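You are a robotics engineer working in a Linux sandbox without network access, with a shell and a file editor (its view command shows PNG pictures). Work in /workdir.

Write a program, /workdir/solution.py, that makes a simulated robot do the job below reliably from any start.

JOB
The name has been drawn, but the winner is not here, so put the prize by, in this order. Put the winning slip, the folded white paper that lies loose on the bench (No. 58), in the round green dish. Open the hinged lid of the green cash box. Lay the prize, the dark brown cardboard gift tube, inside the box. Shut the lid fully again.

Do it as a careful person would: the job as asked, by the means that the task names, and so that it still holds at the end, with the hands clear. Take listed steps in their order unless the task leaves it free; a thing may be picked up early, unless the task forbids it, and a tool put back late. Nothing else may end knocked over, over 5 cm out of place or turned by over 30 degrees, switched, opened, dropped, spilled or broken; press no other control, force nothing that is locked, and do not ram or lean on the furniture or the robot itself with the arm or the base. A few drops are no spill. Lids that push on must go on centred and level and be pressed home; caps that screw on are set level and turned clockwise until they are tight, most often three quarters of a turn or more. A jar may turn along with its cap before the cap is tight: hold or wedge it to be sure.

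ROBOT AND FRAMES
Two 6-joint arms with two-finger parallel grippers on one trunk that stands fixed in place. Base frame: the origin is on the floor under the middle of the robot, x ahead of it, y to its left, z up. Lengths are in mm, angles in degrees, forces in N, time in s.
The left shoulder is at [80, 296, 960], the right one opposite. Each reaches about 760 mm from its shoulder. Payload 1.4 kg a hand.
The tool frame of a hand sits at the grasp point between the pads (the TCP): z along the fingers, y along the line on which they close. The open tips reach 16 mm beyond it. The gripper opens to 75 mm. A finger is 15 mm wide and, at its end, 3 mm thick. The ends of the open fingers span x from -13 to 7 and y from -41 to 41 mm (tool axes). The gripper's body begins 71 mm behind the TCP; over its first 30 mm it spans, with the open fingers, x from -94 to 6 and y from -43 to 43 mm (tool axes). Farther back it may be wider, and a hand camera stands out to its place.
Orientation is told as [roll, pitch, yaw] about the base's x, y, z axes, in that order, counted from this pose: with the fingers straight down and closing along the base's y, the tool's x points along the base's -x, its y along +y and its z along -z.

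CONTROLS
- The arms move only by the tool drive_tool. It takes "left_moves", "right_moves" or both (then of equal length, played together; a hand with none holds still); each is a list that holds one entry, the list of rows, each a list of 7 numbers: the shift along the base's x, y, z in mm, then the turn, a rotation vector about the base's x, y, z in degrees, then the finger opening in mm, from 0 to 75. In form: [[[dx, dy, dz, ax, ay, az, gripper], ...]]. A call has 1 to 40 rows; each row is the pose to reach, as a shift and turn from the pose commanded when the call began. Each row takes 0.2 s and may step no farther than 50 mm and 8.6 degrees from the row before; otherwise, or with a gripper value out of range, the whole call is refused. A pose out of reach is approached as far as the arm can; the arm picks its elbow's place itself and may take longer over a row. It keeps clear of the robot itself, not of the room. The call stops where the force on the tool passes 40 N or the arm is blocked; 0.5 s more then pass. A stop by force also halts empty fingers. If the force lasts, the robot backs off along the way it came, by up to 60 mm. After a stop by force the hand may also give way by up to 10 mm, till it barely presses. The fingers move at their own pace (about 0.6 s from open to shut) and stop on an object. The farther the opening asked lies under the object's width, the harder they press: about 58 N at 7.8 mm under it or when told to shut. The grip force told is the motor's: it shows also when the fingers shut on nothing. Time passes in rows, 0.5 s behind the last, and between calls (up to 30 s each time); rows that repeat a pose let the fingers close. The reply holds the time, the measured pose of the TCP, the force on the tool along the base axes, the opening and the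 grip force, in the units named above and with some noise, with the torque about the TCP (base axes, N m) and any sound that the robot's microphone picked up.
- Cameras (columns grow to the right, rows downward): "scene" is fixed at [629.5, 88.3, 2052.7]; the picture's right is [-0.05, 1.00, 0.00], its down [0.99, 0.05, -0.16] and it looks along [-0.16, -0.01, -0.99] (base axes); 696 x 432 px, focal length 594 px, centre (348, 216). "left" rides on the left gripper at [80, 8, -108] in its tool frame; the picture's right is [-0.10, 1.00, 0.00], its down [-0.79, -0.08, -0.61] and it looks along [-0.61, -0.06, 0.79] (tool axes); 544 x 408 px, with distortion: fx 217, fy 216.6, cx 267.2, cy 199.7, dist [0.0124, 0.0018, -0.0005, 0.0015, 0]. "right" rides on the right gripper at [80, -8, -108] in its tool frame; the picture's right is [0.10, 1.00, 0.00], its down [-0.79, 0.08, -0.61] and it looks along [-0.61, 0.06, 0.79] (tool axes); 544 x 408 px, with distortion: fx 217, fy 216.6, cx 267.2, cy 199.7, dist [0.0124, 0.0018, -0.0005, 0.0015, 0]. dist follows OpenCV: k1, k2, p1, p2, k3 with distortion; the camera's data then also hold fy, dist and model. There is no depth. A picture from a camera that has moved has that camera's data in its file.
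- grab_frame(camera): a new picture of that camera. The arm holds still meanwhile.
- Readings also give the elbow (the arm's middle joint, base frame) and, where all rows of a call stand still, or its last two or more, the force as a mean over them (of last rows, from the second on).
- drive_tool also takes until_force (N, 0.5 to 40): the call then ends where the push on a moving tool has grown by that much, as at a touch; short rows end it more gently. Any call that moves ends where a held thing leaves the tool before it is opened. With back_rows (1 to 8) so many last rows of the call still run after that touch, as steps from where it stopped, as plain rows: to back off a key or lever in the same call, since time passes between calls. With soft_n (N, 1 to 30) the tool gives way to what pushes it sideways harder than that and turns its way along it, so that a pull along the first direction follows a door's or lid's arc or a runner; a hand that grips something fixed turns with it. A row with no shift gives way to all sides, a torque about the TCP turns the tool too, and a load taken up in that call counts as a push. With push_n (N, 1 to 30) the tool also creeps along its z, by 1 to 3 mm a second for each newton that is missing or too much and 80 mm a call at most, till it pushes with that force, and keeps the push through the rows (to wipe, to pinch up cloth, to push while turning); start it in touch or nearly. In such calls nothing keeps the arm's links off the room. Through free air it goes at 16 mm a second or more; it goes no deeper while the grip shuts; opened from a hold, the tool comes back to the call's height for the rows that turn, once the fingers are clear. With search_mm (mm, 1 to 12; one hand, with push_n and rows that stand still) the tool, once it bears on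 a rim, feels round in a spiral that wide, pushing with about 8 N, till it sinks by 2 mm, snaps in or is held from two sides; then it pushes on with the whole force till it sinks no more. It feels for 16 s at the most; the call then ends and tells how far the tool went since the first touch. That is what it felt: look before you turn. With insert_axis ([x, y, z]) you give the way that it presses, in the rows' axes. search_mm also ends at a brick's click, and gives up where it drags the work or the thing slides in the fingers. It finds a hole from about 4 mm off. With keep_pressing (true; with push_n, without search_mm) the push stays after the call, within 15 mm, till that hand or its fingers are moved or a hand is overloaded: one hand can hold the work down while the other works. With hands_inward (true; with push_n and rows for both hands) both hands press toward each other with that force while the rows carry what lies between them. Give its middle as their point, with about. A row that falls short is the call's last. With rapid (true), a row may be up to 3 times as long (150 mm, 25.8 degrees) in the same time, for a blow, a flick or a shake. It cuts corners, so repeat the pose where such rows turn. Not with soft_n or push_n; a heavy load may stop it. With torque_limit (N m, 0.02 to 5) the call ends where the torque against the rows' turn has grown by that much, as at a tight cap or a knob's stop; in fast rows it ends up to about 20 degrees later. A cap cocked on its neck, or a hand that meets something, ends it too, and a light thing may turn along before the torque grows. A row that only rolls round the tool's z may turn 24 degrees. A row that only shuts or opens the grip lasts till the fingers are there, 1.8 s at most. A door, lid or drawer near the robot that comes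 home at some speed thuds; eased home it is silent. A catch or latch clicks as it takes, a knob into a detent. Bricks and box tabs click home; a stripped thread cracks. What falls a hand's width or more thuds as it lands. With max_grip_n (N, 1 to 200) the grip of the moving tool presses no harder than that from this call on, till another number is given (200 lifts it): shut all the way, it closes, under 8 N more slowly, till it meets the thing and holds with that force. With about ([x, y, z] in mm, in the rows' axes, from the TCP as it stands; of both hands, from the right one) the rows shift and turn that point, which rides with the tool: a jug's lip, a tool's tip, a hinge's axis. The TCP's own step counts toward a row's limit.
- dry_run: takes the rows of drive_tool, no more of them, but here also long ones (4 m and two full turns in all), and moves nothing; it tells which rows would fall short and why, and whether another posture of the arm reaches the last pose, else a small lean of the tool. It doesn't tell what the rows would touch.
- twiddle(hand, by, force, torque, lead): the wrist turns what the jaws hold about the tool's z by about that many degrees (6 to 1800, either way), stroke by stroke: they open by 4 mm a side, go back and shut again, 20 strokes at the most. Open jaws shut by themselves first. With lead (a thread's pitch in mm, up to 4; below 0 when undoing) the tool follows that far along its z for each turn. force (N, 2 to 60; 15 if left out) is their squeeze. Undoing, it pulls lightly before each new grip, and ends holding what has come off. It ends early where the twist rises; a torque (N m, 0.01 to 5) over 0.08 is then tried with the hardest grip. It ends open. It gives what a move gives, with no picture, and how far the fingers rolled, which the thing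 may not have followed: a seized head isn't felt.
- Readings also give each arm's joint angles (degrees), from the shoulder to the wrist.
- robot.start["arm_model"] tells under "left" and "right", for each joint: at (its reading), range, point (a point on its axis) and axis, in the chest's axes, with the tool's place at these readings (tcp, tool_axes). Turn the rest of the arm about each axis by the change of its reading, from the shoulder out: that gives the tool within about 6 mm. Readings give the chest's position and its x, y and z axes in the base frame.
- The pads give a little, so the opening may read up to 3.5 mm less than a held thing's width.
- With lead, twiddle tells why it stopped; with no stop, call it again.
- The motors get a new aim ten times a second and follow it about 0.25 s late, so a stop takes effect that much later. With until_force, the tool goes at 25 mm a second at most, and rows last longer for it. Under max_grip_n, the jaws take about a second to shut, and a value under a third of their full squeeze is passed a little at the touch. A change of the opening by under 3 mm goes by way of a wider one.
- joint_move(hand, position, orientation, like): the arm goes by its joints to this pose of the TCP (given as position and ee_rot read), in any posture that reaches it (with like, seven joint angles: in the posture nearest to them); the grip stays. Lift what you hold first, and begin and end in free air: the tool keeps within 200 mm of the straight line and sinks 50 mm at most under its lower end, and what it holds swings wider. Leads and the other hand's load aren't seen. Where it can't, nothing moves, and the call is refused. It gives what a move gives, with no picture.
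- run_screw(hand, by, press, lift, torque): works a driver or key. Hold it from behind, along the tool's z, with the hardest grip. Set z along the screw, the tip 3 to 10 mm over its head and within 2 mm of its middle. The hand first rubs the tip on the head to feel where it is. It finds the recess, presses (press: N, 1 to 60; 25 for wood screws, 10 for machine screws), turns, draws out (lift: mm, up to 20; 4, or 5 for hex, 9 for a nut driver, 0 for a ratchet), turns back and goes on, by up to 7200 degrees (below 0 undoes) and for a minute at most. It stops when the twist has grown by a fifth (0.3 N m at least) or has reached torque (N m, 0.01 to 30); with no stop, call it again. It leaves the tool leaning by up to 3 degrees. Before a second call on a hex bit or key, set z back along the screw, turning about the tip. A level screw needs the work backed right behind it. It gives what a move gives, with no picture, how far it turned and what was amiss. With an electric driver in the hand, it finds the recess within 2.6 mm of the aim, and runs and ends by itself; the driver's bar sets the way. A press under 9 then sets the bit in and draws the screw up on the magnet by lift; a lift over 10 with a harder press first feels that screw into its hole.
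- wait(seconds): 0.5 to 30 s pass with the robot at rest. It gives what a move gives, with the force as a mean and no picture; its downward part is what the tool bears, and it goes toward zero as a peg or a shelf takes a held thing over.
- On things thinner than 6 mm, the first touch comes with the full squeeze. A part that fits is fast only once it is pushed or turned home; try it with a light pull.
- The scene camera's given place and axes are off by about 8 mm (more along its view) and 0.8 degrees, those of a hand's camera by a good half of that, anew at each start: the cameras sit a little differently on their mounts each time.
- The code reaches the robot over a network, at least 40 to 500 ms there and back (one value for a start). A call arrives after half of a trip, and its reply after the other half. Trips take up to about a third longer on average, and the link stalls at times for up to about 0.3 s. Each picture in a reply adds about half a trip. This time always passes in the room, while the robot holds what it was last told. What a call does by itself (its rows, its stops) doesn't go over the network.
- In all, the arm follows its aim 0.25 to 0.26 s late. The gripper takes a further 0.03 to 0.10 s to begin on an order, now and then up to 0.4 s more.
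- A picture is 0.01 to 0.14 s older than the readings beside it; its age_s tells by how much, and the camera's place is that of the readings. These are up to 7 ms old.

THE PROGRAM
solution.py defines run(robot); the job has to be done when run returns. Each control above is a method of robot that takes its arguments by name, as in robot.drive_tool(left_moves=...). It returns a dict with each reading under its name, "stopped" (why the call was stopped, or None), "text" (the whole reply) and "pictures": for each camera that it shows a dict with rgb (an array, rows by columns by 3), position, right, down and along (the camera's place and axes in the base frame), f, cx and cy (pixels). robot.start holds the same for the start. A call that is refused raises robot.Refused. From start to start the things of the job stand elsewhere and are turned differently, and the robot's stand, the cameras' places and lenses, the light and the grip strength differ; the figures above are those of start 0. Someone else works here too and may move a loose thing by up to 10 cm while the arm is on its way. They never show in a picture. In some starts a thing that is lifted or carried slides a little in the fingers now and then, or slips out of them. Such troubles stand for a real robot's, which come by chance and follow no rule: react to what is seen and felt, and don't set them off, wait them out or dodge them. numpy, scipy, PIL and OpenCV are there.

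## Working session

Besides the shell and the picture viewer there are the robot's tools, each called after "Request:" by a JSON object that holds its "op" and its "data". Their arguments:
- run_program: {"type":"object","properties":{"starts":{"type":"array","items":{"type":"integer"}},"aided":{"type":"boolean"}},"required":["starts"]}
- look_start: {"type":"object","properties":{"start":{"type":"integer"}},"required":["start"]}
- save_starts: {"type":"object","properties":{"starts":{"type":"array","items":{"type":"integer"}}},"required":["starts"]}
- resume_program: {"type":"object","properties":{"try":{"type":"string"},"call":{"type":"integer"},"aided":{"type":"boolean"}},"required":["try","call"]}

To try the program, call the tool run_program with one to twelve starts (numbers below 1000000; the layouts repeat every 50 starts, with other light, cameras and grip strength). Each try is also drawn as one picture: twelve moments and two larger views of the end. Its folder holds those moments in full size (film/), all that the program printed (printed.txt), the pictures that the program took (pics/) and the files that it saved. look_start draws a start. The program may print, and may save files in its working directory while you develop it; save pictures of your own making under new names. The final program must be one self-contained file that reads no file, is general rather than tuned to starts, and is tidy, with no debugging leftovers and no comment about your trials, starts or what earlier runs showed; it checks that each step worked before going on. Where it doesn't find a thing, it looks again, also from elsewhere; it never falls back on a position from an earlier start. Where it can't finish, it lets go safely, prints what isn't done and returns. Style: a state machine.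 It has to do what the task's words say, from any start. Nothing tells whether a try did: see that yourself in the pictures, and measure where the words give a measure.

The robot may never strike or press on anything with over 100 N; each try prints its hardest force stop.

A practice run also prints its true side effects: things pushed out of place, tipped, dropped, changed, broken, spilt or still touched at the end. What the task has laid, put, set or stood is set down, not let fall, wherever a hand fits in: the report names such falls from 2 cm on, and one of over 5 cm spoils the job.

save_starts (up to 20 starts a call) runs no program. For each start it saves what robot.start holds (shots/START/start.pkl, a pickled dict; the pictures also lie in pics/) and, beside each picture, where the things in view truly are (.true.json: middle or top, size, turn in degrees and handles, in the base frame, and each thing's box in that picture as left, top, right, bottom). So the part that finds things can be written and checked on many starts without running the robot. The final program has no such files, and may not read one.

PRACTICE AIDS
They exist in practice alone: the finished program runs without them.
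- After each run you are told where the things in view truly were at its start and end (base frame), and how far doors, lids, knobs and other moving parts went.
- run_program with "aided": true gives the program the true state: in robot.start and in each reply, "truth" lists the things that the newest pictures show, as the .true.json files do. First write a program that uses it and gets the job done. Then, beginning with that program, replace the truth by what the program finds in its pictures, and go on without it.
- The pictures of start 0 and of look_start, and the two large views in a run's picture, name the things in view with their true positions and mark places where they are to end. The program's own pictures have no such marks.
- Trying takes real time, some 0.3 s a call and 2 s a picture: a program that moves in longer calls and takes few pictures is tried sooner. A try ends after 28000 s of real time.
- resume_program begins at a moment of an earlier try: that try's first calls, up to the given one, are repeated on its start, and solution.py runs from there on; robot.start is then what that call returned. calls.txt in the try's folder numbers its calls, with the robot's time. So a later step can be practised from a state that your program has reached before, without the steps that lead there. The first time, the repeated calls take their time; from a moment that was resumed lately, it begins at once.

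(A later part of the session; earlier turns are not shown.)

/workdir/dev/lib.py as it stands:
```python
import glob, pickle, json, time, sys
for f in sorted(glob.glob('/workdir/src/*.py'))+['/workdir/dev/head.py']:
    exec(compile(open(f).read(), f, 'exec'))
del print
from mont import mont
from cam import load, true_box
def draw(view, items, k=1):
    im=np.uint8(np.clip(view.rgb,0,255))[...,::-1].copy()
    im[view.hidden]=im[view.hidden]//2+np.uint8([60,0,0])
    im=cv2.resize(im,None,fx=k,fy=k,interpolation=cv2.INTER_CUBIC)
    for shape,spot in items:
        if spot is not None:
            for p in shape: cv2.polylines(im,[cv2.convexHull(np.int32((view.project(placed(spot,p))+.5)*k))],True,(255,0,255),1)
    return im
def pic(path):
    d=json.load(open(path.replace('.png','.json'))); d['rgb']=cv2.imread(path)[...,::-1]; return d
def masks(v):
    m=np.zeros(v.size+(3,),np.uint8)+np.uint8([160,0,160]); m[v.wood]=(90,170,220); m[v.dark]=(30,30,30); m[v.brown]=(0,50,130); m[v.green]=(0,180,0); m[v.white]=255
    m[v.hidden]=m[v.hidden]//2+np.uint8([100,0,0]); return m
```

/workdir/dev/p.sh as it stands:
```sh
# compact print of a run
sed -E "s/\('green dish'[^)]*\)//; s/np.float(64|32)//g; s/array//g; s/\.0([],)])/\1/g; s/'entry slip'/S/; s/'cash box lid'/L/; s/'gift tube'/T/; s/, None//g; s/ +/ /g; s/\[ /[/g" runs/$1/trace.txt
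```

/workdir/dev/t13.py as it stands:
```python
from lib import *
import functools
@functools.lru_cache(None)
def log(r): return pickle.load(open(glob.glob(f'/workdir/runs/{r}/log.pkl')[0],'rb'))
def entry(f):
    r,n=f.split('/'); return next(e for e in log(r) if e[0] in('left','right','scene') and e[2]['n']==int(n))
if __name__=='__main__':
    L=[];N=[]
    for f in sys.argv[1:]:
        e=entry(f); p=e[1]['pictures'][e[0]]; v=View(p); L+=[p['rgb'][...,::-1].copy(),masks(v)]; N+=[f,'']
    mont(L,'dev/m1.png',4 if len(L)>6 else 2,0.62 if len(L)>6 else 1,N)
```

Request:
{"op": "run_program", "data": {"starts": [150,151,158,166,169,180,187,189,191,194,195,196]}}

```text
start 150: the program ran to its end; ended at 214 s after 74 calls; force stops 0; side effects: none; picture: runs/028_start150/film.png
truly, at the start (base frame, mm): entry slip middle [432.0, -30.0, 918.0], its own corners [[408.0, -35.0, 910.0], [420.0, -40.0, 939.0], [429.0, -15.0, 939.0], [417.0, -11.0, 910.0]], 61% lying open; green dish middle [510.0, -120.0, 922.0], turned -90.0 degrees; cash box lid middle [585.0, 186.0, 986.0], turned to -0.0 degrees (shut 0.0, open 105.0); gift tube middle [449.0, 440.0, 930.0], turned -30.0 degrees; narrow sheath middle [505.0, -304.0, 919.0], turned -99.0 degrees; cash box middle [587.0, 185.0, 936.0], turned -128.0 degrees; yellow note middle [596.0, -274.0, 919.0], its own corners [[561.0, -228.0, 910.0], [570.0, -327.0, 910.0], [631.0, -322.0, 910.0], [622.0, -222.0, 910.0]], 94% lying open; short sheath middle [653.0, -299.0, 918.0], turned 99.0 degrees; yellow note middle [646.0, -126.0, 910.0], its own corners [[618.0, -68.0, 910.0], [600.0, -171.0, 910.0], [674.0, -184.0, 910.0], [693.0, -81.0, 911.0]], 100% lying open; yellow note middle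 [450.0, 600.0, 910.0], its own corners [[404.0, 645.0, 910.0], [422.0, 542.0, 910.0], [497.0, 555.0, 910.0], [478.0, 658.0, 910.0]], 100% lying open; curved sheath middle [474.0, -580.0, 926.0], turned -79.0 degrees
truly, at the end (base frame, mm): entry slip middle [518.0, -114.0, 922.0], its own corners [[498.0, -101.0, 914.0], [504.0, -115.0, 945.0], [528.0, -104.0, 945.0], [521.0, -90.0, 914.0]], 63% lying open; green dish middle [510.0, -120.0, 922.0], turned -90.0 degrees; cash box lid middle [585.0, 186.0, 986.0], turned to -0.0 degrees (shut 0.0, open 105.0); gift tube middle [593.0, 184.0, 934.0], turned 51.0 degrees; yellow note middle [450.0, 600.0, 910.0], its own corners [[404.0, 645.0, 910.0], [422.0, 542.0, 910.0], [497.0, 555.0, 910.0], [478.0, 658.0, 910.0]], 100% lying open; curved sheath middle [474.0, -580.0, 926.0], turned -79.0 degrees; narrow sheath middle [505.0, -304.0, 919.0], turned -99.0 degrees; yellow note middle [450.0, 750.0, 910.0], its own corners [[434.0, 811.0, 910.0], [396.0, 718.0, 910.0], [467.0, 689.0, 910.0], [504.0, 782.0, 910.0]], 100% lying open
truly, parts that move: cash box lid turns from 0 (shut) to 105 (open) degrees: -0 at the start, -0 to 105 on the way, -0 at the end
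Done: the slip is in the dish and the tube is shut in the box.

start 151: the program ran to its end; ended at 194 s after 74 calls; force stops 0; side effects: none; picture: runs/028_start151/film.png
truly, at the start (base frame, mm): entry slip middle [482.0, -130.0, 918.0], its own corners [[458.0, -135.0, 910.0], [470.0, -140.0, 939.0], [479.0, -115.0, 939.0], [467.0, -111.0, 910.0]], 61% lying open; green dish middle [519.0, -227.0, 922.0], turned -7.0 degrees; cash box lid middle [581.0, 63.0, 986.0], turned to -0.0 degrees (shut 0.0, open 105.0); gift tube middle [476.0, 335.0, 930.0], turned 96.0 degrees; narrow sheath middle [555.0, -404.0, 919.0], turned -99.0 degrees; yellow note middle [500.0, 500.0, 910.0], its own corners [[454.0, 545.0, 910.0], [472.0, 442.0, 910.0], [547.0, 455.0, 910.0], [528.0, 558.0, 910.0]], 100% lying open; yellow note middle [646.0, -374.0, 919.0], its own corners [[611.0, -328.0, 910.0], [620.0, -427.0, 910.0], [681.0, -422.0, 910.0], [672.0, -322.0, 910.0]], 94% lying open; cash box middle [583.0, 63.0, 936.0], turned -88.0 degrees; yellow note middle [696.0, -226.0, 910.0], its own corners [[668.0, -168.0, 910.0], [650.0, -271.0, 910.0], [724.0, -284.0, 910.0], [743.0, -181.0, 911.0]], 100% lying open; yellow note middle [500.0, 650.0, 910.0], its own corners [[484.0, 711.0, 910.0], [446.0, 618.0, 910.0], [517.0, 589.0, 910.0], [554.0, 682.0, 910.0]], 100% lying open; short sheath middle [703.0, -399.0, 918.0], turned 99.0 degrees
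truly, at the end (base frame, mm): entry slip middle [518.0, -211.0, 924.0], its own corners [[505.0, -188.0, 914.0], [505.0, -213.0, 949.0], [531.0, -214.0, 949.0], [531.0, -188.0, 914.0]], 64% lying open; green dish middle [519.0, -227.0, 922.0], turned -7.0 degrees; cash box lid middle [583.0, 63.0, 986.0], turned to -0.0 degrees (shut 0.0, open 105.0); gift tube middle [602.0, 61.0, 934.0], turned -118.0 degrees; yellow note middle [500.0, 500.0, 910.0], its own corners [[454.0, 545.0, 910.0], [472.0, 442.0, 910.0], [547.0, 455.0, 910.0], [528.0, 558.0, 910.0]], 100% lying open; narrow sheath middle [555.0, -404.0, 919.0], turned -99.0 degrees; yellow note middle [500.0, 650.0, 910.0], its own corners [[484.0, 711.0, 910.0], [446.0, 618.0, 910.0], [517.0, 589.0, 910.0], [554.0, 682.0, 910.0]], 100% lying open
truly, parts that move: cash box lid turns from 0 (shut) to 105 (open) degrees: -0 at the start, -0 to 105 on the way, -0 at the end
Done: the slip is in the dish and the tube is shut in the box.

start 158: the program ran to its end; ended at 236 s after 76 calls; force stops 0; side effects: none; picture: runs/028_start158/film.png
truly, at the start (base frame, mm): entry slip middle [382.0, -30.0, 918.0], its own corners [[358.0, -35.0, 910.0], [370.0, -40.0, 939.0], [379.0, -15.0, 939.0], [367.0, -11.0, 910.0]], 61% lying open; green dish middle [458.0, -140.0, 922.0], turned 168.0 degrees; cash box lid middle [544.0, 171.0, 986.0], turned to -0.0 degrees (shut 0.0, open 105.0); gift tube middle [417.0, 373.0, 930.0], turned 148.0 degrees; curved sheath middle [424.0, -580.0, 926.0], turned -79.0 degrees; cash box middle [542.0, 171.0, 936.0], turned 88.0 degrees; narrow sheath middle [455.0, -304.0, 919.0], turned -99.0 degrees; yellow note middle [400.0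, 600.0, 910.0], its own corners [[354.0, 645.0, 910.0], [372.0, 542.0, 910.0], [447.0, 555.0, 910.0], [428.0, 658.0, 910.0]], 100% lying open; russet sheath middle [595.0, -534.0, 919.0], turned -90.0 degrees; yellow note middle [546.0, -274.0, 919.0], its own corners [[511.0, -228.0, 910.0], [520.0, -327.0, 910.0], [581.0, -322.0, 910.0], [572.0, -222.0, 910.0]], 94% lying open; short sheath middle [603.0, -299.0, 918.0], turned 99.0 degrees
truly, at the end (base frame, mm): entry slip middle [467.0, -137.0, 923.0], its own corners [[457.0, -116.0, 914.0], [454.0, -136.0, 947.0], [477.0, -125.0, 941.0], [483.0, -118.0, 915.0]], 60% lying open; green dish middle [458.0, -140.0, 922.0], turned 168.0 degrees; cash box lid middle [545.0, 169.0, 986.0], turned to -0.0 degrees (shut 0.0, open 105.0); gift tube middle [547.0, 168.0, 934.0], turned 110.0 degrees; cash box top [543.0, 169.0, 914.0], turned 88.0 degrees; yellow note middle [400.0, 600.0, 910.0], its own corners [[354.0, 645.0, 910.0], [372.0, 542.0, 910.0], [447.0, 555.0, 910.0], [428.0, 658.0, 910.0]], 100% lying open; curved sheath middle [424.0, -580.0, 926.0], turned -79.0 degrees; narrow sheath middle [455.0, -304.0, 919.0], turned -99.0 degrees; yellow note middle [546.0, -274.0, 919.0], its own corners [[511.0, -228.0, 910.0], [520.0, -327.0, 910.0], [581.0, -322.0, 910.0], [572.0, -222.0, 910.0]], 94% lying open; russet sheath middle [595.0, -534.0, 919.0], turned -90.0 degrees
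truly, parts that move: cash box lid turns from 0 (shut) to 105 (open) degrees: -0 at the start, -0 to 105 on the way, -0 at the end
Done: the slip is in the dish and the tube is shut in the box.

start 166: the program ran to its end; ended at 375 s after 128 calls; force stops 0; side effects: none; picture: runs/028_start166/film.png
truly, at the start (base frame, mm): entry slip middle [482.0, -80.0, 918.0], its own corners [[458.0, -85.0, 910.0], [470.0, -90.0, 939.0], [479.0, -65.0, 939.0], [467.0, -61.0, 910.0]], 61% lying open; green dish middle [576.0, -132.0, 922.0], turned -88.0 degrees; cash box lid middle [561.0, 260.0, 986.0], turned to -0.0 degrees (shut 0.0, open 105.0); gift tube middle [421.0, 204.0, 930.0], turned 96.0 degrees; cash box middle [559.0, 260.0, 936.0], turned 87.0 degrees; narrow sheath middle [555.0, -354.0, 919.0], turned -99.0 degrees; yellow note middle [646.0, -324.0, 919.0], its own corners [[611.0, -278.0, 910.0], [620.0, -377.0, 910.0], [681.0, -372.0, 910.0], [672.0, -272.0, 910.0]], 94% lying open; yellow note middle [500.0, 550.0, 910.0], its own corners [[454.0, 595.0, 910.0], [472.0, 492.0, 910.0], [547.0, 505.0, 910.0], [528.0, 608.0, 910.0]], 100% lying open; short sheath middle [703.0, -349.0, 918.0], turned 99.0 degrees; yellow note middle [696.0, -176.0, 910.0], its own corners [[668.0, -118.0, 910.0], [650.0, -221.0, 910.0], [724.0, -234.0, 910.0], [743.0, -131.0, 911.0]], 100% lying open; curved sheath middle [524.0, -630.0, 926.0], turned -79.0 degrees
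truly, at the end (base frame, mm): entry slip middle [578.0, -135.0, 923.0], its own corners [[555.0, -118.0, 914.0], [572.0, -152.0, 947.0], [595.0, -140.0, 948.0], [579.0, -107.0, 914.0]], 63% lying open; green dish middle [576.0, -132.0, 922.0], turned -88.0 degrees; cash box lid middle [557.0, 251.0, 986.0], turned to -0.0 degrees (shut 0.0, open 105.0); yellow note middle [500.0, 550.0, 910.0], its own corners [[454.0, 595.0, 910.0], [472.0, 492.0, 910.0], [547.0, 505.0, 910.0], [528.0, 608.0, 910.0]], 100% lying open; narrow sheath middle [555.0, -354.0, 919.0], turned -99.0 degrees; curved sheath middle [524.0, -630.0, 926.0], turned -79.0 degrees; yellow note middle [500.0, 700.0, 910.0], its own corners [[484.0, 761.0, 910.0], [446.0, 668.0, 910.0], [517.0, 639.0, 910.0], [554.0, 732.0, 910.0]], 100% lying open; cash box middle [555.0, 251.0, 936.0], turned 87.0 degrees
truly, parts that move: cash box lid turns from 0 (shut) to 105 (open) degrees: -0 at the start, -0 to 105 on the way, -0 at the end
Done: the slip is in the dish and the tube is shut in the box.

start 169: the program ran to its end; ended at 218 s after 76 calls; force stops 0; side effects: none; picture: runs/028_start169/film.png
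truly, at the start (base frame, mm): entry slip middle [382.0, -30.0, 918.0], its own corners [[358.0, -35.0, 910.0], [370.0, -40.0, 939.0], [379.0, -15.0, 939.0], [367.0, -11.0, 910.0]], 61% lying open; green dish middle [438.0, -138.0, 922.0], turned 99.0 degrees; cash box lid middle [544.0, 171.0, 986.0], turned to -0.0 degrees (shut 0.0, open 105.0); gift tube middle [372.0, 463.0, 930.0], turned -126.0 degrees; curved sheath middle [424.0, -580.0, 926.0], turned -79.0 degrees; cash box middle [542.0, 171.0, 936.0], turned 85.0 degrees; narrow sheath middle [455.0, -304.0, 919.0], turned -99.0 degrees; yellow note middle [400.0, 600.0, 910.0], its own corners [[354.0, 645.0, 910.0], [372.0, 542.0, 910.0], [447.0, 555.0, 910.0], [428.0, 658.0, 910.0]], 100% lying open; yellow note middle [546.0, -274.0, 919.0], its own corners [[511.0, -228.0, 910.0], [520.0, -327.0, 910.0], [581.0, -322.0, 910.0], [572.0, -222.0, 910.0]], 94% lying open; russet sheath middle [595.0, -534.0, 919.0], turned -90.0 degrees; short sheath middle [603.0, -299.0, 918.0], turned 99.0 degrees
truly, at the end (base frame, mm): entry slip middle [430.0, -115.0, 923.0], its own corners [[411.0, -99.0, 916.0], [416.0, -111.0, 944.0], [440.0, -103.0, 943.0], [435.0, -91.0, 915.0]], 60% lying open; green dish middle [438.0, -138.0, 922.0], turned 99.0 degrees; cash box lid middle [543.0, 170.0, 986.0], turned to -0.0 degrees (shut 0.0, open 105.0); gift tube middle [545.0, 170.0, 934.0], turned 100.0 degrees; cash box top [541.0, 170.0, 914.0], turned 84.0 degrees; yellow note middle [400.0, 600.0, 910.0], its own corners [[354.0, 645.0, 910.0], [372.0, 542.0, 910.0], [447.0, 555.0, 910.0], [428.0, 658.0, 910.0]], 100% lying open; curved sheath middle [424.0, -580.0, 926.0], turned -79.0 degrees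; narrow sheath middle [455.0, -304.0, 919.0], turned -99.0 degrees; yellow note middle [546.0, -274.0, 919.0], its own corners [[511.0, -228.0, 910.0], [520.0, -327.0, 910.0], [581.0, -322.0, 910.0], [572.0, -222.0, 910.0]], 94% lying open; russet sheath middle [595.0, -534.0, 919.0], turned -90.0 degrees
truly, parts that move: cash box lid turns from 0 (shut) to 105 (open) degrees: -0 at the start, -0 to 105 on the way, -0 at the end
Done: the slip is in the dish and the tube is shut in the box.

start 180: the program ran to its end; ended at 108 s after 32 calls; force stops 0; side effects: none; picture: runs/028_start180/film.png
truly, at the start (base frame, mm): entry slip middle [382.0, -80.0, 918.0], its own corners [[358.0, -85.0, 910.0], [370.0, -90.0, 939.0], [379.0, -65.0, 939.0], [367.0, -61.0, 910.0]], 61% lying open; green dish middle [417.0, -185.0, 922.0], turned 71.0 degrees; cash box lid middle [492.0, 53.0, 986.0], turned to -0.0 degrees (shut 0.0, open 105.0); gift tube middle [374.0, 345.0, 930.0], turned -129.0 degrees; narrow sheath middle [455.0, -354.0, 919.0], turned -99.0 degrees; curved sheath middle [424.0, -630.0, 926.0], turned -79.0 degrees; yellow note middle [400.0, 550.0, 910.0], its own corners [[354.0, 595.0, 910.0], [372.0, 492.0, 910.0], [447.0, 505.0, 910.0], [428.0, 608.0, 910.0]], 100% lying open; cash box middle [494.0, 53.0, 936.0], turned -88.0 degrees; yellow note middle [546.0, -324.0, 919.0], its own corners [[511.0, -278.0, 910.0], [520.0, -377.0, 910.0], [581.0, -372.0, 910.0], [572.0, -272.0, 910.0]], 94% lying open; short sheath middle [603.0, -349.0, 918.0], turned 99.0 degrees; yellow note middle [400.0, 700.0, 910.0], its own corners [[384.0, 761.0, 910.0], [346.0, 668.0, 910.0], [417.0, 639.0, 910.0], [454.0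, 732.0, 910.0]], 100% lying open
truly, at the end (base frame, mm): entry slip middle [382.0, -80.0, 918.0], its own corners [[358.0, -85.0, 910.0], [370.0, -90.0, 939.0], [379.0, -65.0, 939.0], [367.0, -61.0, 910.0]], 61% lying open; green dish middle [417.0, -185.0, 922.0], turned 71.0 degrees; cash box lid middle [492.0, 53.0, 986.0], turned to -0.0 degrees (shut 0.0, open 105.0); gift tube middle [374.0, 345.0, 930.0], turned -129.0 degrees; yellow note middle [400.0, 550.0, 910.0], its own corners [[354.0, 595.0, 910.0], [372.0, 492.0, 910.0], [447.0, 505.0, 910.0], [428.0, 608.0, 910.0]], 100% lying open; narrow sheath middle [455.0, -354.0, 919.0], turned -99.0 degrees; curved sheath middle [424.0, -630.0, 926.0], turned -79.0 degrees; yellow note middle [400.0, 700.0, 910.0], its own corners [[384.0, 761.0, 910.0], [346.0, 668.0, 910.0], [417.0, 639.0, 910.0], [454.0, 732.0, 910.0]], 100% lying open; yellow note middle [546.0, -324.0, 919.0], its own corners [[511.0, -278.0, 910.0], [520.0, -377.0, 910.0], [581.0, -372.0, 910.0], [572.0, -272.0, 910.0]], 94% lying open
truly, parts that move: cash box lid turns from 0 (shut) to 105 (open) degrees: -0 at the start, -0 to -0 on the way, -0 at the end
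Setback in pick: the slip is not where it was
Setback in pick: the slip is not where it was
Setback in plan_slip: no hand can carry the slip to the dish
Setback in plan_slip: no hand can carry the slip to the dish
Not done: the slip is not in the dish.
Not done: the tube is not in the box.
Not done: the lid has not been shut over the tube.

start 187: the program ran to its end; ended at 193 s after 74 calls; force stops 0; side effects: none; picture: runs/028_start187/film.png
truly, at the start (base frame, mm): entry slip middle [532.0, -80.0, 918.0], its own corners [[508.0, -85.0, 910.0], [520.0, -90.0, 939.0], [529.0, -65.0, 939.0], [517.0, -61.0, 910.0]], 61% lying open; green dish middle [509.0, -175.0, 922.0], turned 88.0 degrees; cash box lid middle [567.0, 88.0, 986.0], turned to -0.0 degrees (shut 0.0, open 105.0); gift tube middle [518.0, 358.0, 930.0], turned 170.0 degrees; narrow sheath middle [605.0, -354.0, 919.0], turned -99.0 degrees; yellow note middle [696.0, -324.0, 919.0], its own corners [[661.0, -278.0, 910.0], [670.0, -377.0, 910.0], [731.0, -372.0, 910.0], [722.0, -272.0, 910.0]], 94% lying open; cash box middle [569.0, 88.0, 936.0], turned -91.0 degrees; yellow note middle [550.0, 550.0, 910.0], its own corners [[504.0, 595.0, 910.0], [522.0, 492.0, 910.0], [597.0, 505.0, 910.0], [578.0, 608.0, 910.0]], 100% lying open; short sheath middle [753.0, -349.0, 918.0], turned 99.0 degrees; yellow note middle [746.0, -176.0, 910.0], its own corners [[718.0, -118.0, 910.0], [700.0, -221.0, 910.0], [774.0, -234.0, 910.0], [793.0, -131.0, 911.0]], 100% lying open; curved sheath middle [574.0, -630.0, 926.0], turned -79.0 degrees
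truly, at the end (base frame, mm): entry slip middle [505.0, -165.0, 924.0], its own corners [[498.0, -139.0, 914.0], [492.0, -164.0, 949.0], [517.0, -170.0, 949.0], [523.0, -145.0, 914.0]], 61% lying open; green dish middle [509.0, -175.0, 922.0], turned 88.0 degrees; cash box lid middle [571.0, 89.0, 986.0], turned to -0.0 degrees (shut 0.0, open 105.0); gift tube middle [583.0, 87.0, 934.0], turned 91.0 degrees; yellow note middle [550.0, 550.0, 910.0], its own corners [[504.0, 595.0, 910.0], [522.0, 492.0, 910.0], [597.0, 505.0, 910.0], [578.0, 608.0, 910.0]], 100% lying open
truly, parts that move: cash box lid turns from 0 (shut) to 105 (open) degrees: -0 at the start, -0 to 105 on the way, -0 at the end
Done: the slip is in the dish and the tube is shut in the box.

start 189: the program ran to its end; ended at 188 s after 73 calls; force stops 0; side effects: none; picture: runs/028_start189/film.png
truly, at the start (base frame, mm): entry slip middle [432.0, -130.0, 918.0], its own corners [[408.0, -135.0, 910.0], [420.0, -140.0, 939.0], [429.0, -115.0, 939.0], [417.0, -111.0, 910.0]], 61% lying open; green dish middle [399.0, -234.0, 922.0], turned -89.0 degrees; cash box lid middle [452.0, 45.0, 986.0], turned to -0.0 degrees (shut 0.0, open 105.0); gift tube middle [409.0, 290.0, 930.0], turned -41.0 degrees; narrow sheath middle [505.0, -404.0, 919.0], turned -99.0 degrees; yellow note middle [450.0, 500.0, 910.0], its own corners [[404.0, 545.0, 910.0], [422.0, 442.0, 910.0], [497.0, 455.0, 910.0], [478.0, 558.0, 910.0]], 100% lying open; yellow note middle [596.0, -374.0, 919.0], its own corners [[561.0, -328.0, 910.0], [570.0, -427.0, 910.0], [631.0, -422.0, 910.0], [622.0, -322.0, 910.0]], 94% lying open; yellow note middle [450.0, 650.0, 910.0],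 its own corners [[434.0, 711.0, 910.0], [396.0, 618.0, 910.0], [467.0, 589.0, 910.0], [504.0, 682.0, 910.0]], 100% lying open; short sheath middle [653.0, -399.0, 918.0], turned 99.0 degrees; curved sheath middle [474.0, -680.0, 926.0], turned -79.0 degrees; yellow note middle [646.0, -226.0, 910.0], its own corners [[618.0, -168.0, 910.0], [600.0, -271.0, 910.0], [674.0, -284.0, 910.0], [693.0, -181.0, 911.0]], 100% lying open; russet sheath middle [645.0, -634.0, 919.0], turned -90.0 degrees; neatsfoot oil bottle middle [445.0, 859.0, 1033.0], turned -85.0 degrees
truly, at the end (base frame, mm): entry slip middle [397.0, -237.0, 922.0], its own corners [[401.0, -212.0, 914.0], [390.0, -225.0, 945.0], [410.0, -242.0, 945.0], [420.0, -229.0, 914.0]], 63% lying open; green dish middle [399.0, -234.0, 922.0], turned -89.0 degrees; cash box lid middle [452.0, 49.0, 986.0], turned to -0.0 degrees (shut 0.0, open 105.0); yellow note middle [450.0, 500.0, 910.0], its own corners [[404.0, 545.0, 910.0], [422.0, 442.0, 910.0], [497.0, 455.0, 910.0], [478.0, 558.0, 910.0]], 100% lying open; narrow sheath middle [505.0, -404.0, 919.0], turned -99.0 degrees; yellow note middle [450.0, 650.0, 910.0], its own corners [[434.0, 711.0, 910.0], [396.0, 618.0, 910.0], [467.0, 589.0, 910.0], [504.0, 682.0, 910.0]], 100% lying open; curved sheath middle [474.0, -680.0, 926.0], turned -79.0 degrees; yellow note middle [596.0, -374.0, 919.0], its own corners [[561.0, -328.0, 910.0], [570.0, -427.0, 910.0], [631.0, -422.0, 910.0], [622.0, -322.0, 910.0]], 94% lying open
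truly, parts that move: cash box lid turns from 0 (shut) to 105 (open) degrees: -0 at the start, -0 to 105 on the way, -0 at the end
Done: the slip is in the dish and the tube is shut in the box.

start 191: the program ran to its end; ended at 208 s after 74 calls; force stops 0; side effects: none; picture: runs/028_start191/film.png
truly, at the start (base frame, mm): entry slip middle [432.0, -130.0, 918.0], its own corners [[408.0, -135.0, 910.0], [420.0, -140.0, 939.0], [429.0, -115.0, 939.0], [417.0, -111.0, 910.0]], 61% lying open; green dish middle [412.0, -226.0, 922.0], turned 0.0 degrees; cash box lid middle [538.0, 35.0, 986.0], turned to -0.0 degrees (shut 0.0, open 105.0); gift tube middle [489.0, 257.0, 930.0], turned -50.0 degrees; narrow sheath middle [505.0, -404.0, 919.0], turned -99.0 degrees; yellow note middle [450.0, 500.0, 910.0], its own corners [[404.0, 545.0, 910.0], [422.0, 442.0, 910.0], [497.0, 455.0, 910.0], [478.0, 558.0, 910.0]], 100% lying open; yellow note middle [596.0, -374.0, 919.0], its own corners [[561.0, -328.0, 910.0], [570.0, -427.0, 910.0], [631.0, -422.0, 910.0], [622.0, -322.0, 910.0]], 94% lying open; cash box middle [540.0, 35.0, 936.0], turned -94.0 degrees; short sheath middle [653.0, -399.0, 918.0], turned 99.0 degrees; curved sheath middle [474.0, -680.0, 926.0], turned -79.0 degrees; yellow note middle [646.0, -226.0, 910.0], its own corners [[618.0, -168.0, 910.0], [600.0, -271.0, 910.0], [674.0, -284.0, 910.0], [693.0, -181.0, 911.0]], 100% lying open; russet sheath middle [645.0, -634.0, 919.0], turned -90.0 degrees
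truly, at the end (base frame, mm): entry slip middle [426.0, -205.0, 924.0], its own corners [[429.0, -177.0, 922.0], [418.0, -195.0, 937.0], [440.0, -209.0, 935.0], [451.0, -191.0, 922.0]], 68% lying open; green dish middle [412.0, -226.0, 922.0], turned 0.0 degrees; cash box lid middle [540.0, 35.0, 986.0], turned to -0.0 degrees (shut 0.0, open 105.0); narrow sheath middle [505.0, -404.0, 919.0], turned -99.0 degrees; curved sheath middle [474.0, -680.0, 926.0], turned -79.0 degrees; yellow note middle [596.0, -374.0, 919.0], its own corners [[561.0, -328.0, 910.0], [570.0, -427.0, 910.0], [631.0, -422.0, 910.0], [622.0, -322.0, 910.0]], 94% lying open
truly, parts that move: cash box lid turns from 0 (shut) to 105 (open) degrees: -0 at the start, -0 to 105 on the way, -0 at the end
Done: the slip is in the dish and the tube is shut in the box.

start 194: the program ran to its end; ended at 296 s after 110 calls; force stops 0; side effects: none; picture: runs/028_start194/film.png
truly, at the start (base frame, mm): entry slip middle [432.0, -30.0, 918.0], its own corners [[408.0, -35.0, 910.0], [420.0, -40.0, 939.0], [429.0, -15.0, 939.0], [417.0, -11.0, 910.0]], 61% lying open; green dish middle [452.0, -123.0, 922.0], turned 85.0 degrees; cash box lid middle [489.0, 177.0, 986.0], turned to -0.0 degrees (shut 0.0, open 105.0); gift tube middle [433.0, 414.0, 930.0], turned 9.0 degrees; cash box middle [487.0, 178.0, 936.0], turned 52.0 degrees; narrow sheath middle [505.0, -304.0, 919.0], turned -99.0 degrees; yellow note middle [596.0, -274.0, 919.0], its own corners [[561.0, -228.0, 910.0], [570.0, -327.0, 910.0], [631.0, -322.0, 910.0], [622.0, -222.0, 910.0]], 94% lying open; yellow note middle [450.0, 600.0, 910.0], its own corners [[404.0, 645.0, 910.0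], [422.0, 542.0, 910.0], [497.0, 555.0, 910.0], [478.0, 658.0, 910.0]], 100% lying open; short sheath middle [653.0, -299.0, 918.0], turned 99.0 degrees; yellow note middle [646.0, -126.0, 910.0], its own corners [[618.0, -68.0, 910.0], [600.0, -171.0, 910.0], [674.0, -184.0, 910.0], [693.0, -81.0, 911.0]], 100% lying open; curved sheath middle [474.0, -580.0, 926.0], turned -79.0 degrees
truly, at the end (base frame, mm): entry slip middle [448.0, -120.0, 922.0], its own corners [[424.0, -117.0, 914.0], [435.0, -126.0, 944.0], [451.0, -106.0, 944.0], [440.0, -97.0, 914.0]], 63% lying open; green dish middle [452.0, -123.0, 922.0], turned 85.0 degrees; cash box lid middle [491.0, 177.0, 986.0], turned to -0.0 degrees (shut 0.0, open 105.0); yellow note middle [450.0, 600.0, 910.0], its own corners [[404.0, 645.0, 910.0], [422.0, 542.0, 910.0], [497.0, 555.0, 910.0], [478.0, 658.0, 910.0]], 100% lying open; curved sheath middle [474.0, -580.0, 926.0], turned -79.0 degrees; narrow sheath middle [505.0, -304.0, 919.0], turned -99.0 degrees; yellow note middle [450.0, 750.0, 910.0], its own corners [[434.0, 811.0, 910.0], [396.0, 718.0, 910.0], [467.0, 689.0, 910.0], [504.0, 782.0, 910.0]], 100% lying open; cash box middle [489.0, 178.0, 936.0], turned 53.0 degrees
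truly, parts that move: cash box lid turns from 0 (shut) to 105 (open) degrees: -0 at the start, -0 to 105 on the way, -0 at the end
Done: the slip is in the dish and the tube is shut in the box.

start 195: the program ran to its end; ended at 195 s after 76 calls; force stops 0; side effects: none; picture: runs/028_start195/film.png
truly, at the start (base frame, mm): entry slip middle [432.0, -80.0, 918.0], its own corners [[408.0, -85.0, 910.0], [420.0, -90.0, 939.0], [429.0, -65.0, 939.0], [417.0, -61.0, 910.0]], 61% lying open; green dish middle [526.0, -133.0, 922.0], turned 87.0 degrees; cash box lid middle [620.0, 129.0, 986.0], turned to -0.0 degrees (shut 0.0, open 105.0); gift tube middle [491.0, 321.0, 930.0], turned 91.0 degrees; narrow sheath middle [505.0, -354.0, 919.0], turned -99.0 degrees; yellow note middle [596.0, -324.0, 919.0], its own corners [[561.0, -278.0, 910.0], [570.0, -377.0, 910.0], [631.0, -372.0, 910.0], [622.0, -272.0, 910.0]], 94% lying open; yellow note middle [450.0, 550.0, 910.0], its own corners [[404.0, 595.0, 910.0], [422.0, 492.0, 910.0], [497.0, 505.0, 910.0], [478.0, 608.0, 910.0]], 100% lying open; cash box middle [620.0, 131.0, 936.0], turned 3.0 degrees; yellow note middle [646.0, -176.0, 910.0], its own corners [[618.0, -118.0, 910.0], [600.0, -221.0, 910.0], [674.0, -234.0, 910.0], [693.0, -131.0, 911.0]], 100% lying open; short sheath middle [653.0, -349.0, 918.0], turned 99.0 degrees; yellow note middle [710.0, -87.0, 910.0], its own corners [[683.0, -35.0, 910.0], [687.0, -140.0, 910.0], [738.0, -139.0, 911.0], [734.0, -34.0, 910.0]], 100% lying open; curved sheath middle [474.0, -630.0, 926.0], turned -79.0 degrees
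truly, at the end (base frame, mm): entry slip middle [524.0, -130.0, 923.0], its own corners [[503.0, -116.0, 914.0], [511.0, -132.0, 946.0], [534.0, -121.0, 946.0], [527.0, -105.0, 914.0]], 62% lying open; green dish middle [526.0, -133.0, 922.0], turned 87.0 degrees; cash box lid middle [620.0, 130.0, 986.0], turned to -0.0 degrees (shut 0.0, open 105.0); yellow note middle [450.0, 550.0, 910.0], its own corners [[404.0, 595.0, 910.0], [422.0, 492.0, 910.0], [497.0, 505.0, 910.0], [478.0, 608.0, 910.0]], 100% lying open; narrow sheath middle [505.0, -354.0, 919.0], turned -99.0 degrees; curved sheath middle [474.0, -630.0, 926.0], turned -79.0 degrees
truly, parts that move: cash box lid turns from 0 (shut) to 105 (open) degrees: -0 at the start, -0 to 105 on the way, -0 at the end
Done: the slip is in the dish and the tube is shut in the box.

start 196: the program ran to its end; ended at 301 s after 110 calls; force stops 0; side effects: none; picture: runs/028_start196/film.png
truly, at the start (base frame, mm): entry slip middle [482.0, -30.0, 918.0], its own corners [[458.0, -35.0, 910.0], [470.0, -40.0, 939.0], [479.0, -15.0, 939.0], [467.0, -11.0, 910.0]], 61% lying open; green dish middle [496.0, -143.0, 922.0], turned 3.0 degrees; cash box lid middle [604.0, 158.0, 986.0], turned to -0.0 degrees (shut 0.0, open 105.0); gift tube middle [542.0, 361.0, 930.0], turned 177.0 degrees; narrow sheath middle [555.0, -304.0, 919.0], turned -99.0 degrees; cash box middle [602.0, 158.0, 936.0], turned 78.0 degrees; yellow note middle [646.0, -274.0, 919.0], its own corners [[611.0, -228.0, 910.0], [620.0, -327.0, 910.0], [681.0, -322.0, 910.0], [672.0, -222.0, 910.0]], 94% lying open; yellow note middle [500.0, 600.0, 910.0], its own corners [[454.0, 645.0, 910.0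], [472.0, 542.0, 910.0], [547.0, 555.0, 910.0], [528.0, 658.0, 910.0]], 100% lying open; curved sheath middle [524.0, -580.0, 926.0], turned -79.0 degrees; yellow note middle [696.0, -126.0, 910.0], its own corners [[668.0, -68.0, 910.0], [650.0, -171.0, 910.0], [724.0, -184.0, 910.0], [743.0, -81.0, 911.0]], 100% lying open
truly, at the end (base frame, mm): entry slip middle [496.0, -144.0, 923.0], its own corners [[473.0, -135.0, 914.0], [484.0, -149.0, 946.0], [504.0, -133.0, 946.0], [493.0, -119.0, 914.0]], 62% lying open; green dish middle [496.0, -143.0, 922.0], turned 3.0 degrees; cash box lid middle [606.0, 154.0, 986.0], turned to -0.0 degrees (shut 0.0, open 105.0); yellow note middle [500.0, 600.0, 910.0], its own corners [[454.0, 645.0, 910.0], [472.0, 542.0, 910.0], [547.0, 555.0, 910.0], [528.0, 658.0, 910.0]], 100% lying open; curved sheath middle [524.0, -580.0, 926.0], turned -79.0 degrees; narrow sheath middle [555.0, -304.0, 919.0], turned -99.0 degrees
truly, parts that move: cash box lid turns from 0 (shut) to 105 (open) degrees: -0 at the start, -0 to 105 on the way, -0 at the end
Done: the slip is in the dish and the tube is shut in the box.
```

```bash
cd /workdir && python3 dev/h.py 028; sh dev/p.sh 028_start180 | grep -E "STATE|rated|seen|match|surprise|grab right|Setback|spots" | sed -n 1,32p | cut -c1-170; n=$(grep "grab right" runs/028_start180/trace.txt | sed -n 2p | awk '{print $1}'); python3 dev/t13.py 028_start180/$n
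```

```text
028_start150 :: P:[1.6] L:: O:[11.1][12.5] P:[39.7] L:: S.[12.5]<click> | lag 15 shut_lid71 sur 7 cpu 49
028_start151 :: P:[1.2] L:: O:[11.5] P:[40.7] L:: S:[12.5]<click> | lag 21 shut_lid71 sur 6 cpu 51
028_start158 :: P:[1.7] L:: O.[7.9] P:[39.4] L.. S.[7.7]<click> | lag 33 shut_lid71 sur 5 cpu 48
028_start166 :: P:[1.7] L:: P.[40.2] L:: B:[7.7] O.[7.7] P:[38.6] L:: S.[7.9]<click> B.[7.9] | lag 33 shut_lid107 sur 3 cpu 111
028_start169 :: P:[1.8] L:: O.[7.8] P:[38.6] L:: S:[7.6]<click> | lag 29 shut_lid71 sur 3 cpu 39
028_start180 :. P. (REC) P. (REC):. (REC):. | lag 5 survey32 sur 0 cpu 35
028_start187 :: P:[1.4] L:: O.[10.7][12.0] P:[38.9] L.. S:[12.6]<click> | lag 23 shut_lid71 sur 3 cpu 49
028_start189 :: P:[1.3] L:: O:[7.5] P:[39.4] L.. S:[7.6]<click> | lag 25 shut_lid68 sur 3 cpu 39
028_start191 :: P:[1.6] L:: O:[11.0][12.2] P:[39.1] L:. S:[12.8][11.7]<click> | lag 19 shut_lid71 sur 2 cpu 55
028_start194 :: P:[1.6] L:: B:[7.6] O.[7.5] P:[39.2] L:: S.[7.9]<click> B:[7.2] | lag 36 shut_lid89 sur 5 cpu 86
028_start195 :: P:[1.6] L:: O:[7.5] P:[41.0] L:[39.9]: S:[7.6]<click> | lag 25 shut_lid71 sur 5 cpu 41
028_start196 :: P:[1.6] L:: B:[7.3] O.[7.8] P:[39.2] L.. S.[7.8]<click> B:[7.6] | lag 32 shut_lid89 sur 4 cpu 71
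STATE get_ready
 match [-42.3 -22. 9.1 -0.9 -4. 2.6] agreement 0.96 8343
 surprise [-42.3 -22. 9.1 -0.9 -4. 2.6]
 5 grab right
 match [-9.3 -0.2 -1.5 -0.4 -3.5 1.4] agreement 0.4 4584
STATE survey
 rated [(0.96, [394, -211, -55])]
 rated [(1.57, [335, 326, 48]), (1.21, [635, 564, -8]), (0.83, [256, -189, 91])]
 rated [(0.73, [355, -107, 159]), (0.09, [503, -363, 72]), (0, [409, -444, 73])]
 spots {'box': ([465.9, 31.4, 182.6]), 'dish': ([393.6, -211.3, -55.3]), 'tube': ([335.2, 325.8, 48.5]), 'slip': ([355.4, -106.8, 158.7])} 0.0
STATE choose
STATE plan_slip
STATE pick
 9 grab right
 rated [(0.99, [390, -79, 164]), (-0.83, [272, -123, 144])]
 seen [390.5 -79. 163.6] planned [355.4 -106.8 338.7]
Setback in pick: the slip is not where it was
STATE recover
STATE survey
 rated [(0.96, [394, -212, 7])]
 rated [(1.56, [336, 327, -131]), (0.92, [255, -122, -89])]
 rated [(0.07, [503, -355, 70]), (0.03, [409, -445, 69]), (-0.49, [655, 346, 170])]
 rated [(0.74, [355, -107, 159]), (0.08, [502, -348, 68]), (0.03, [409, -445, 69])]
 spots {'box': ([465.8, 31.3, 182.7]), 'dish': ([394. , -211.5, 6.9]), 'tube': ([336.5, 326.8, -130.9]), 'slip': ([355.4, -106.7, 158.7])} 0.0
STATE choose
STATE plan_slip
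STATE pick
 15 grab right
 rated [(0.98, [390, -78, 164]), (-0.89, [272, -126, 146])]
 seen [390.4 -77.7 164.4] planned [355.4 -106.7 338.7]
Setback in pick: the slip is not where it was
STATE recover
```

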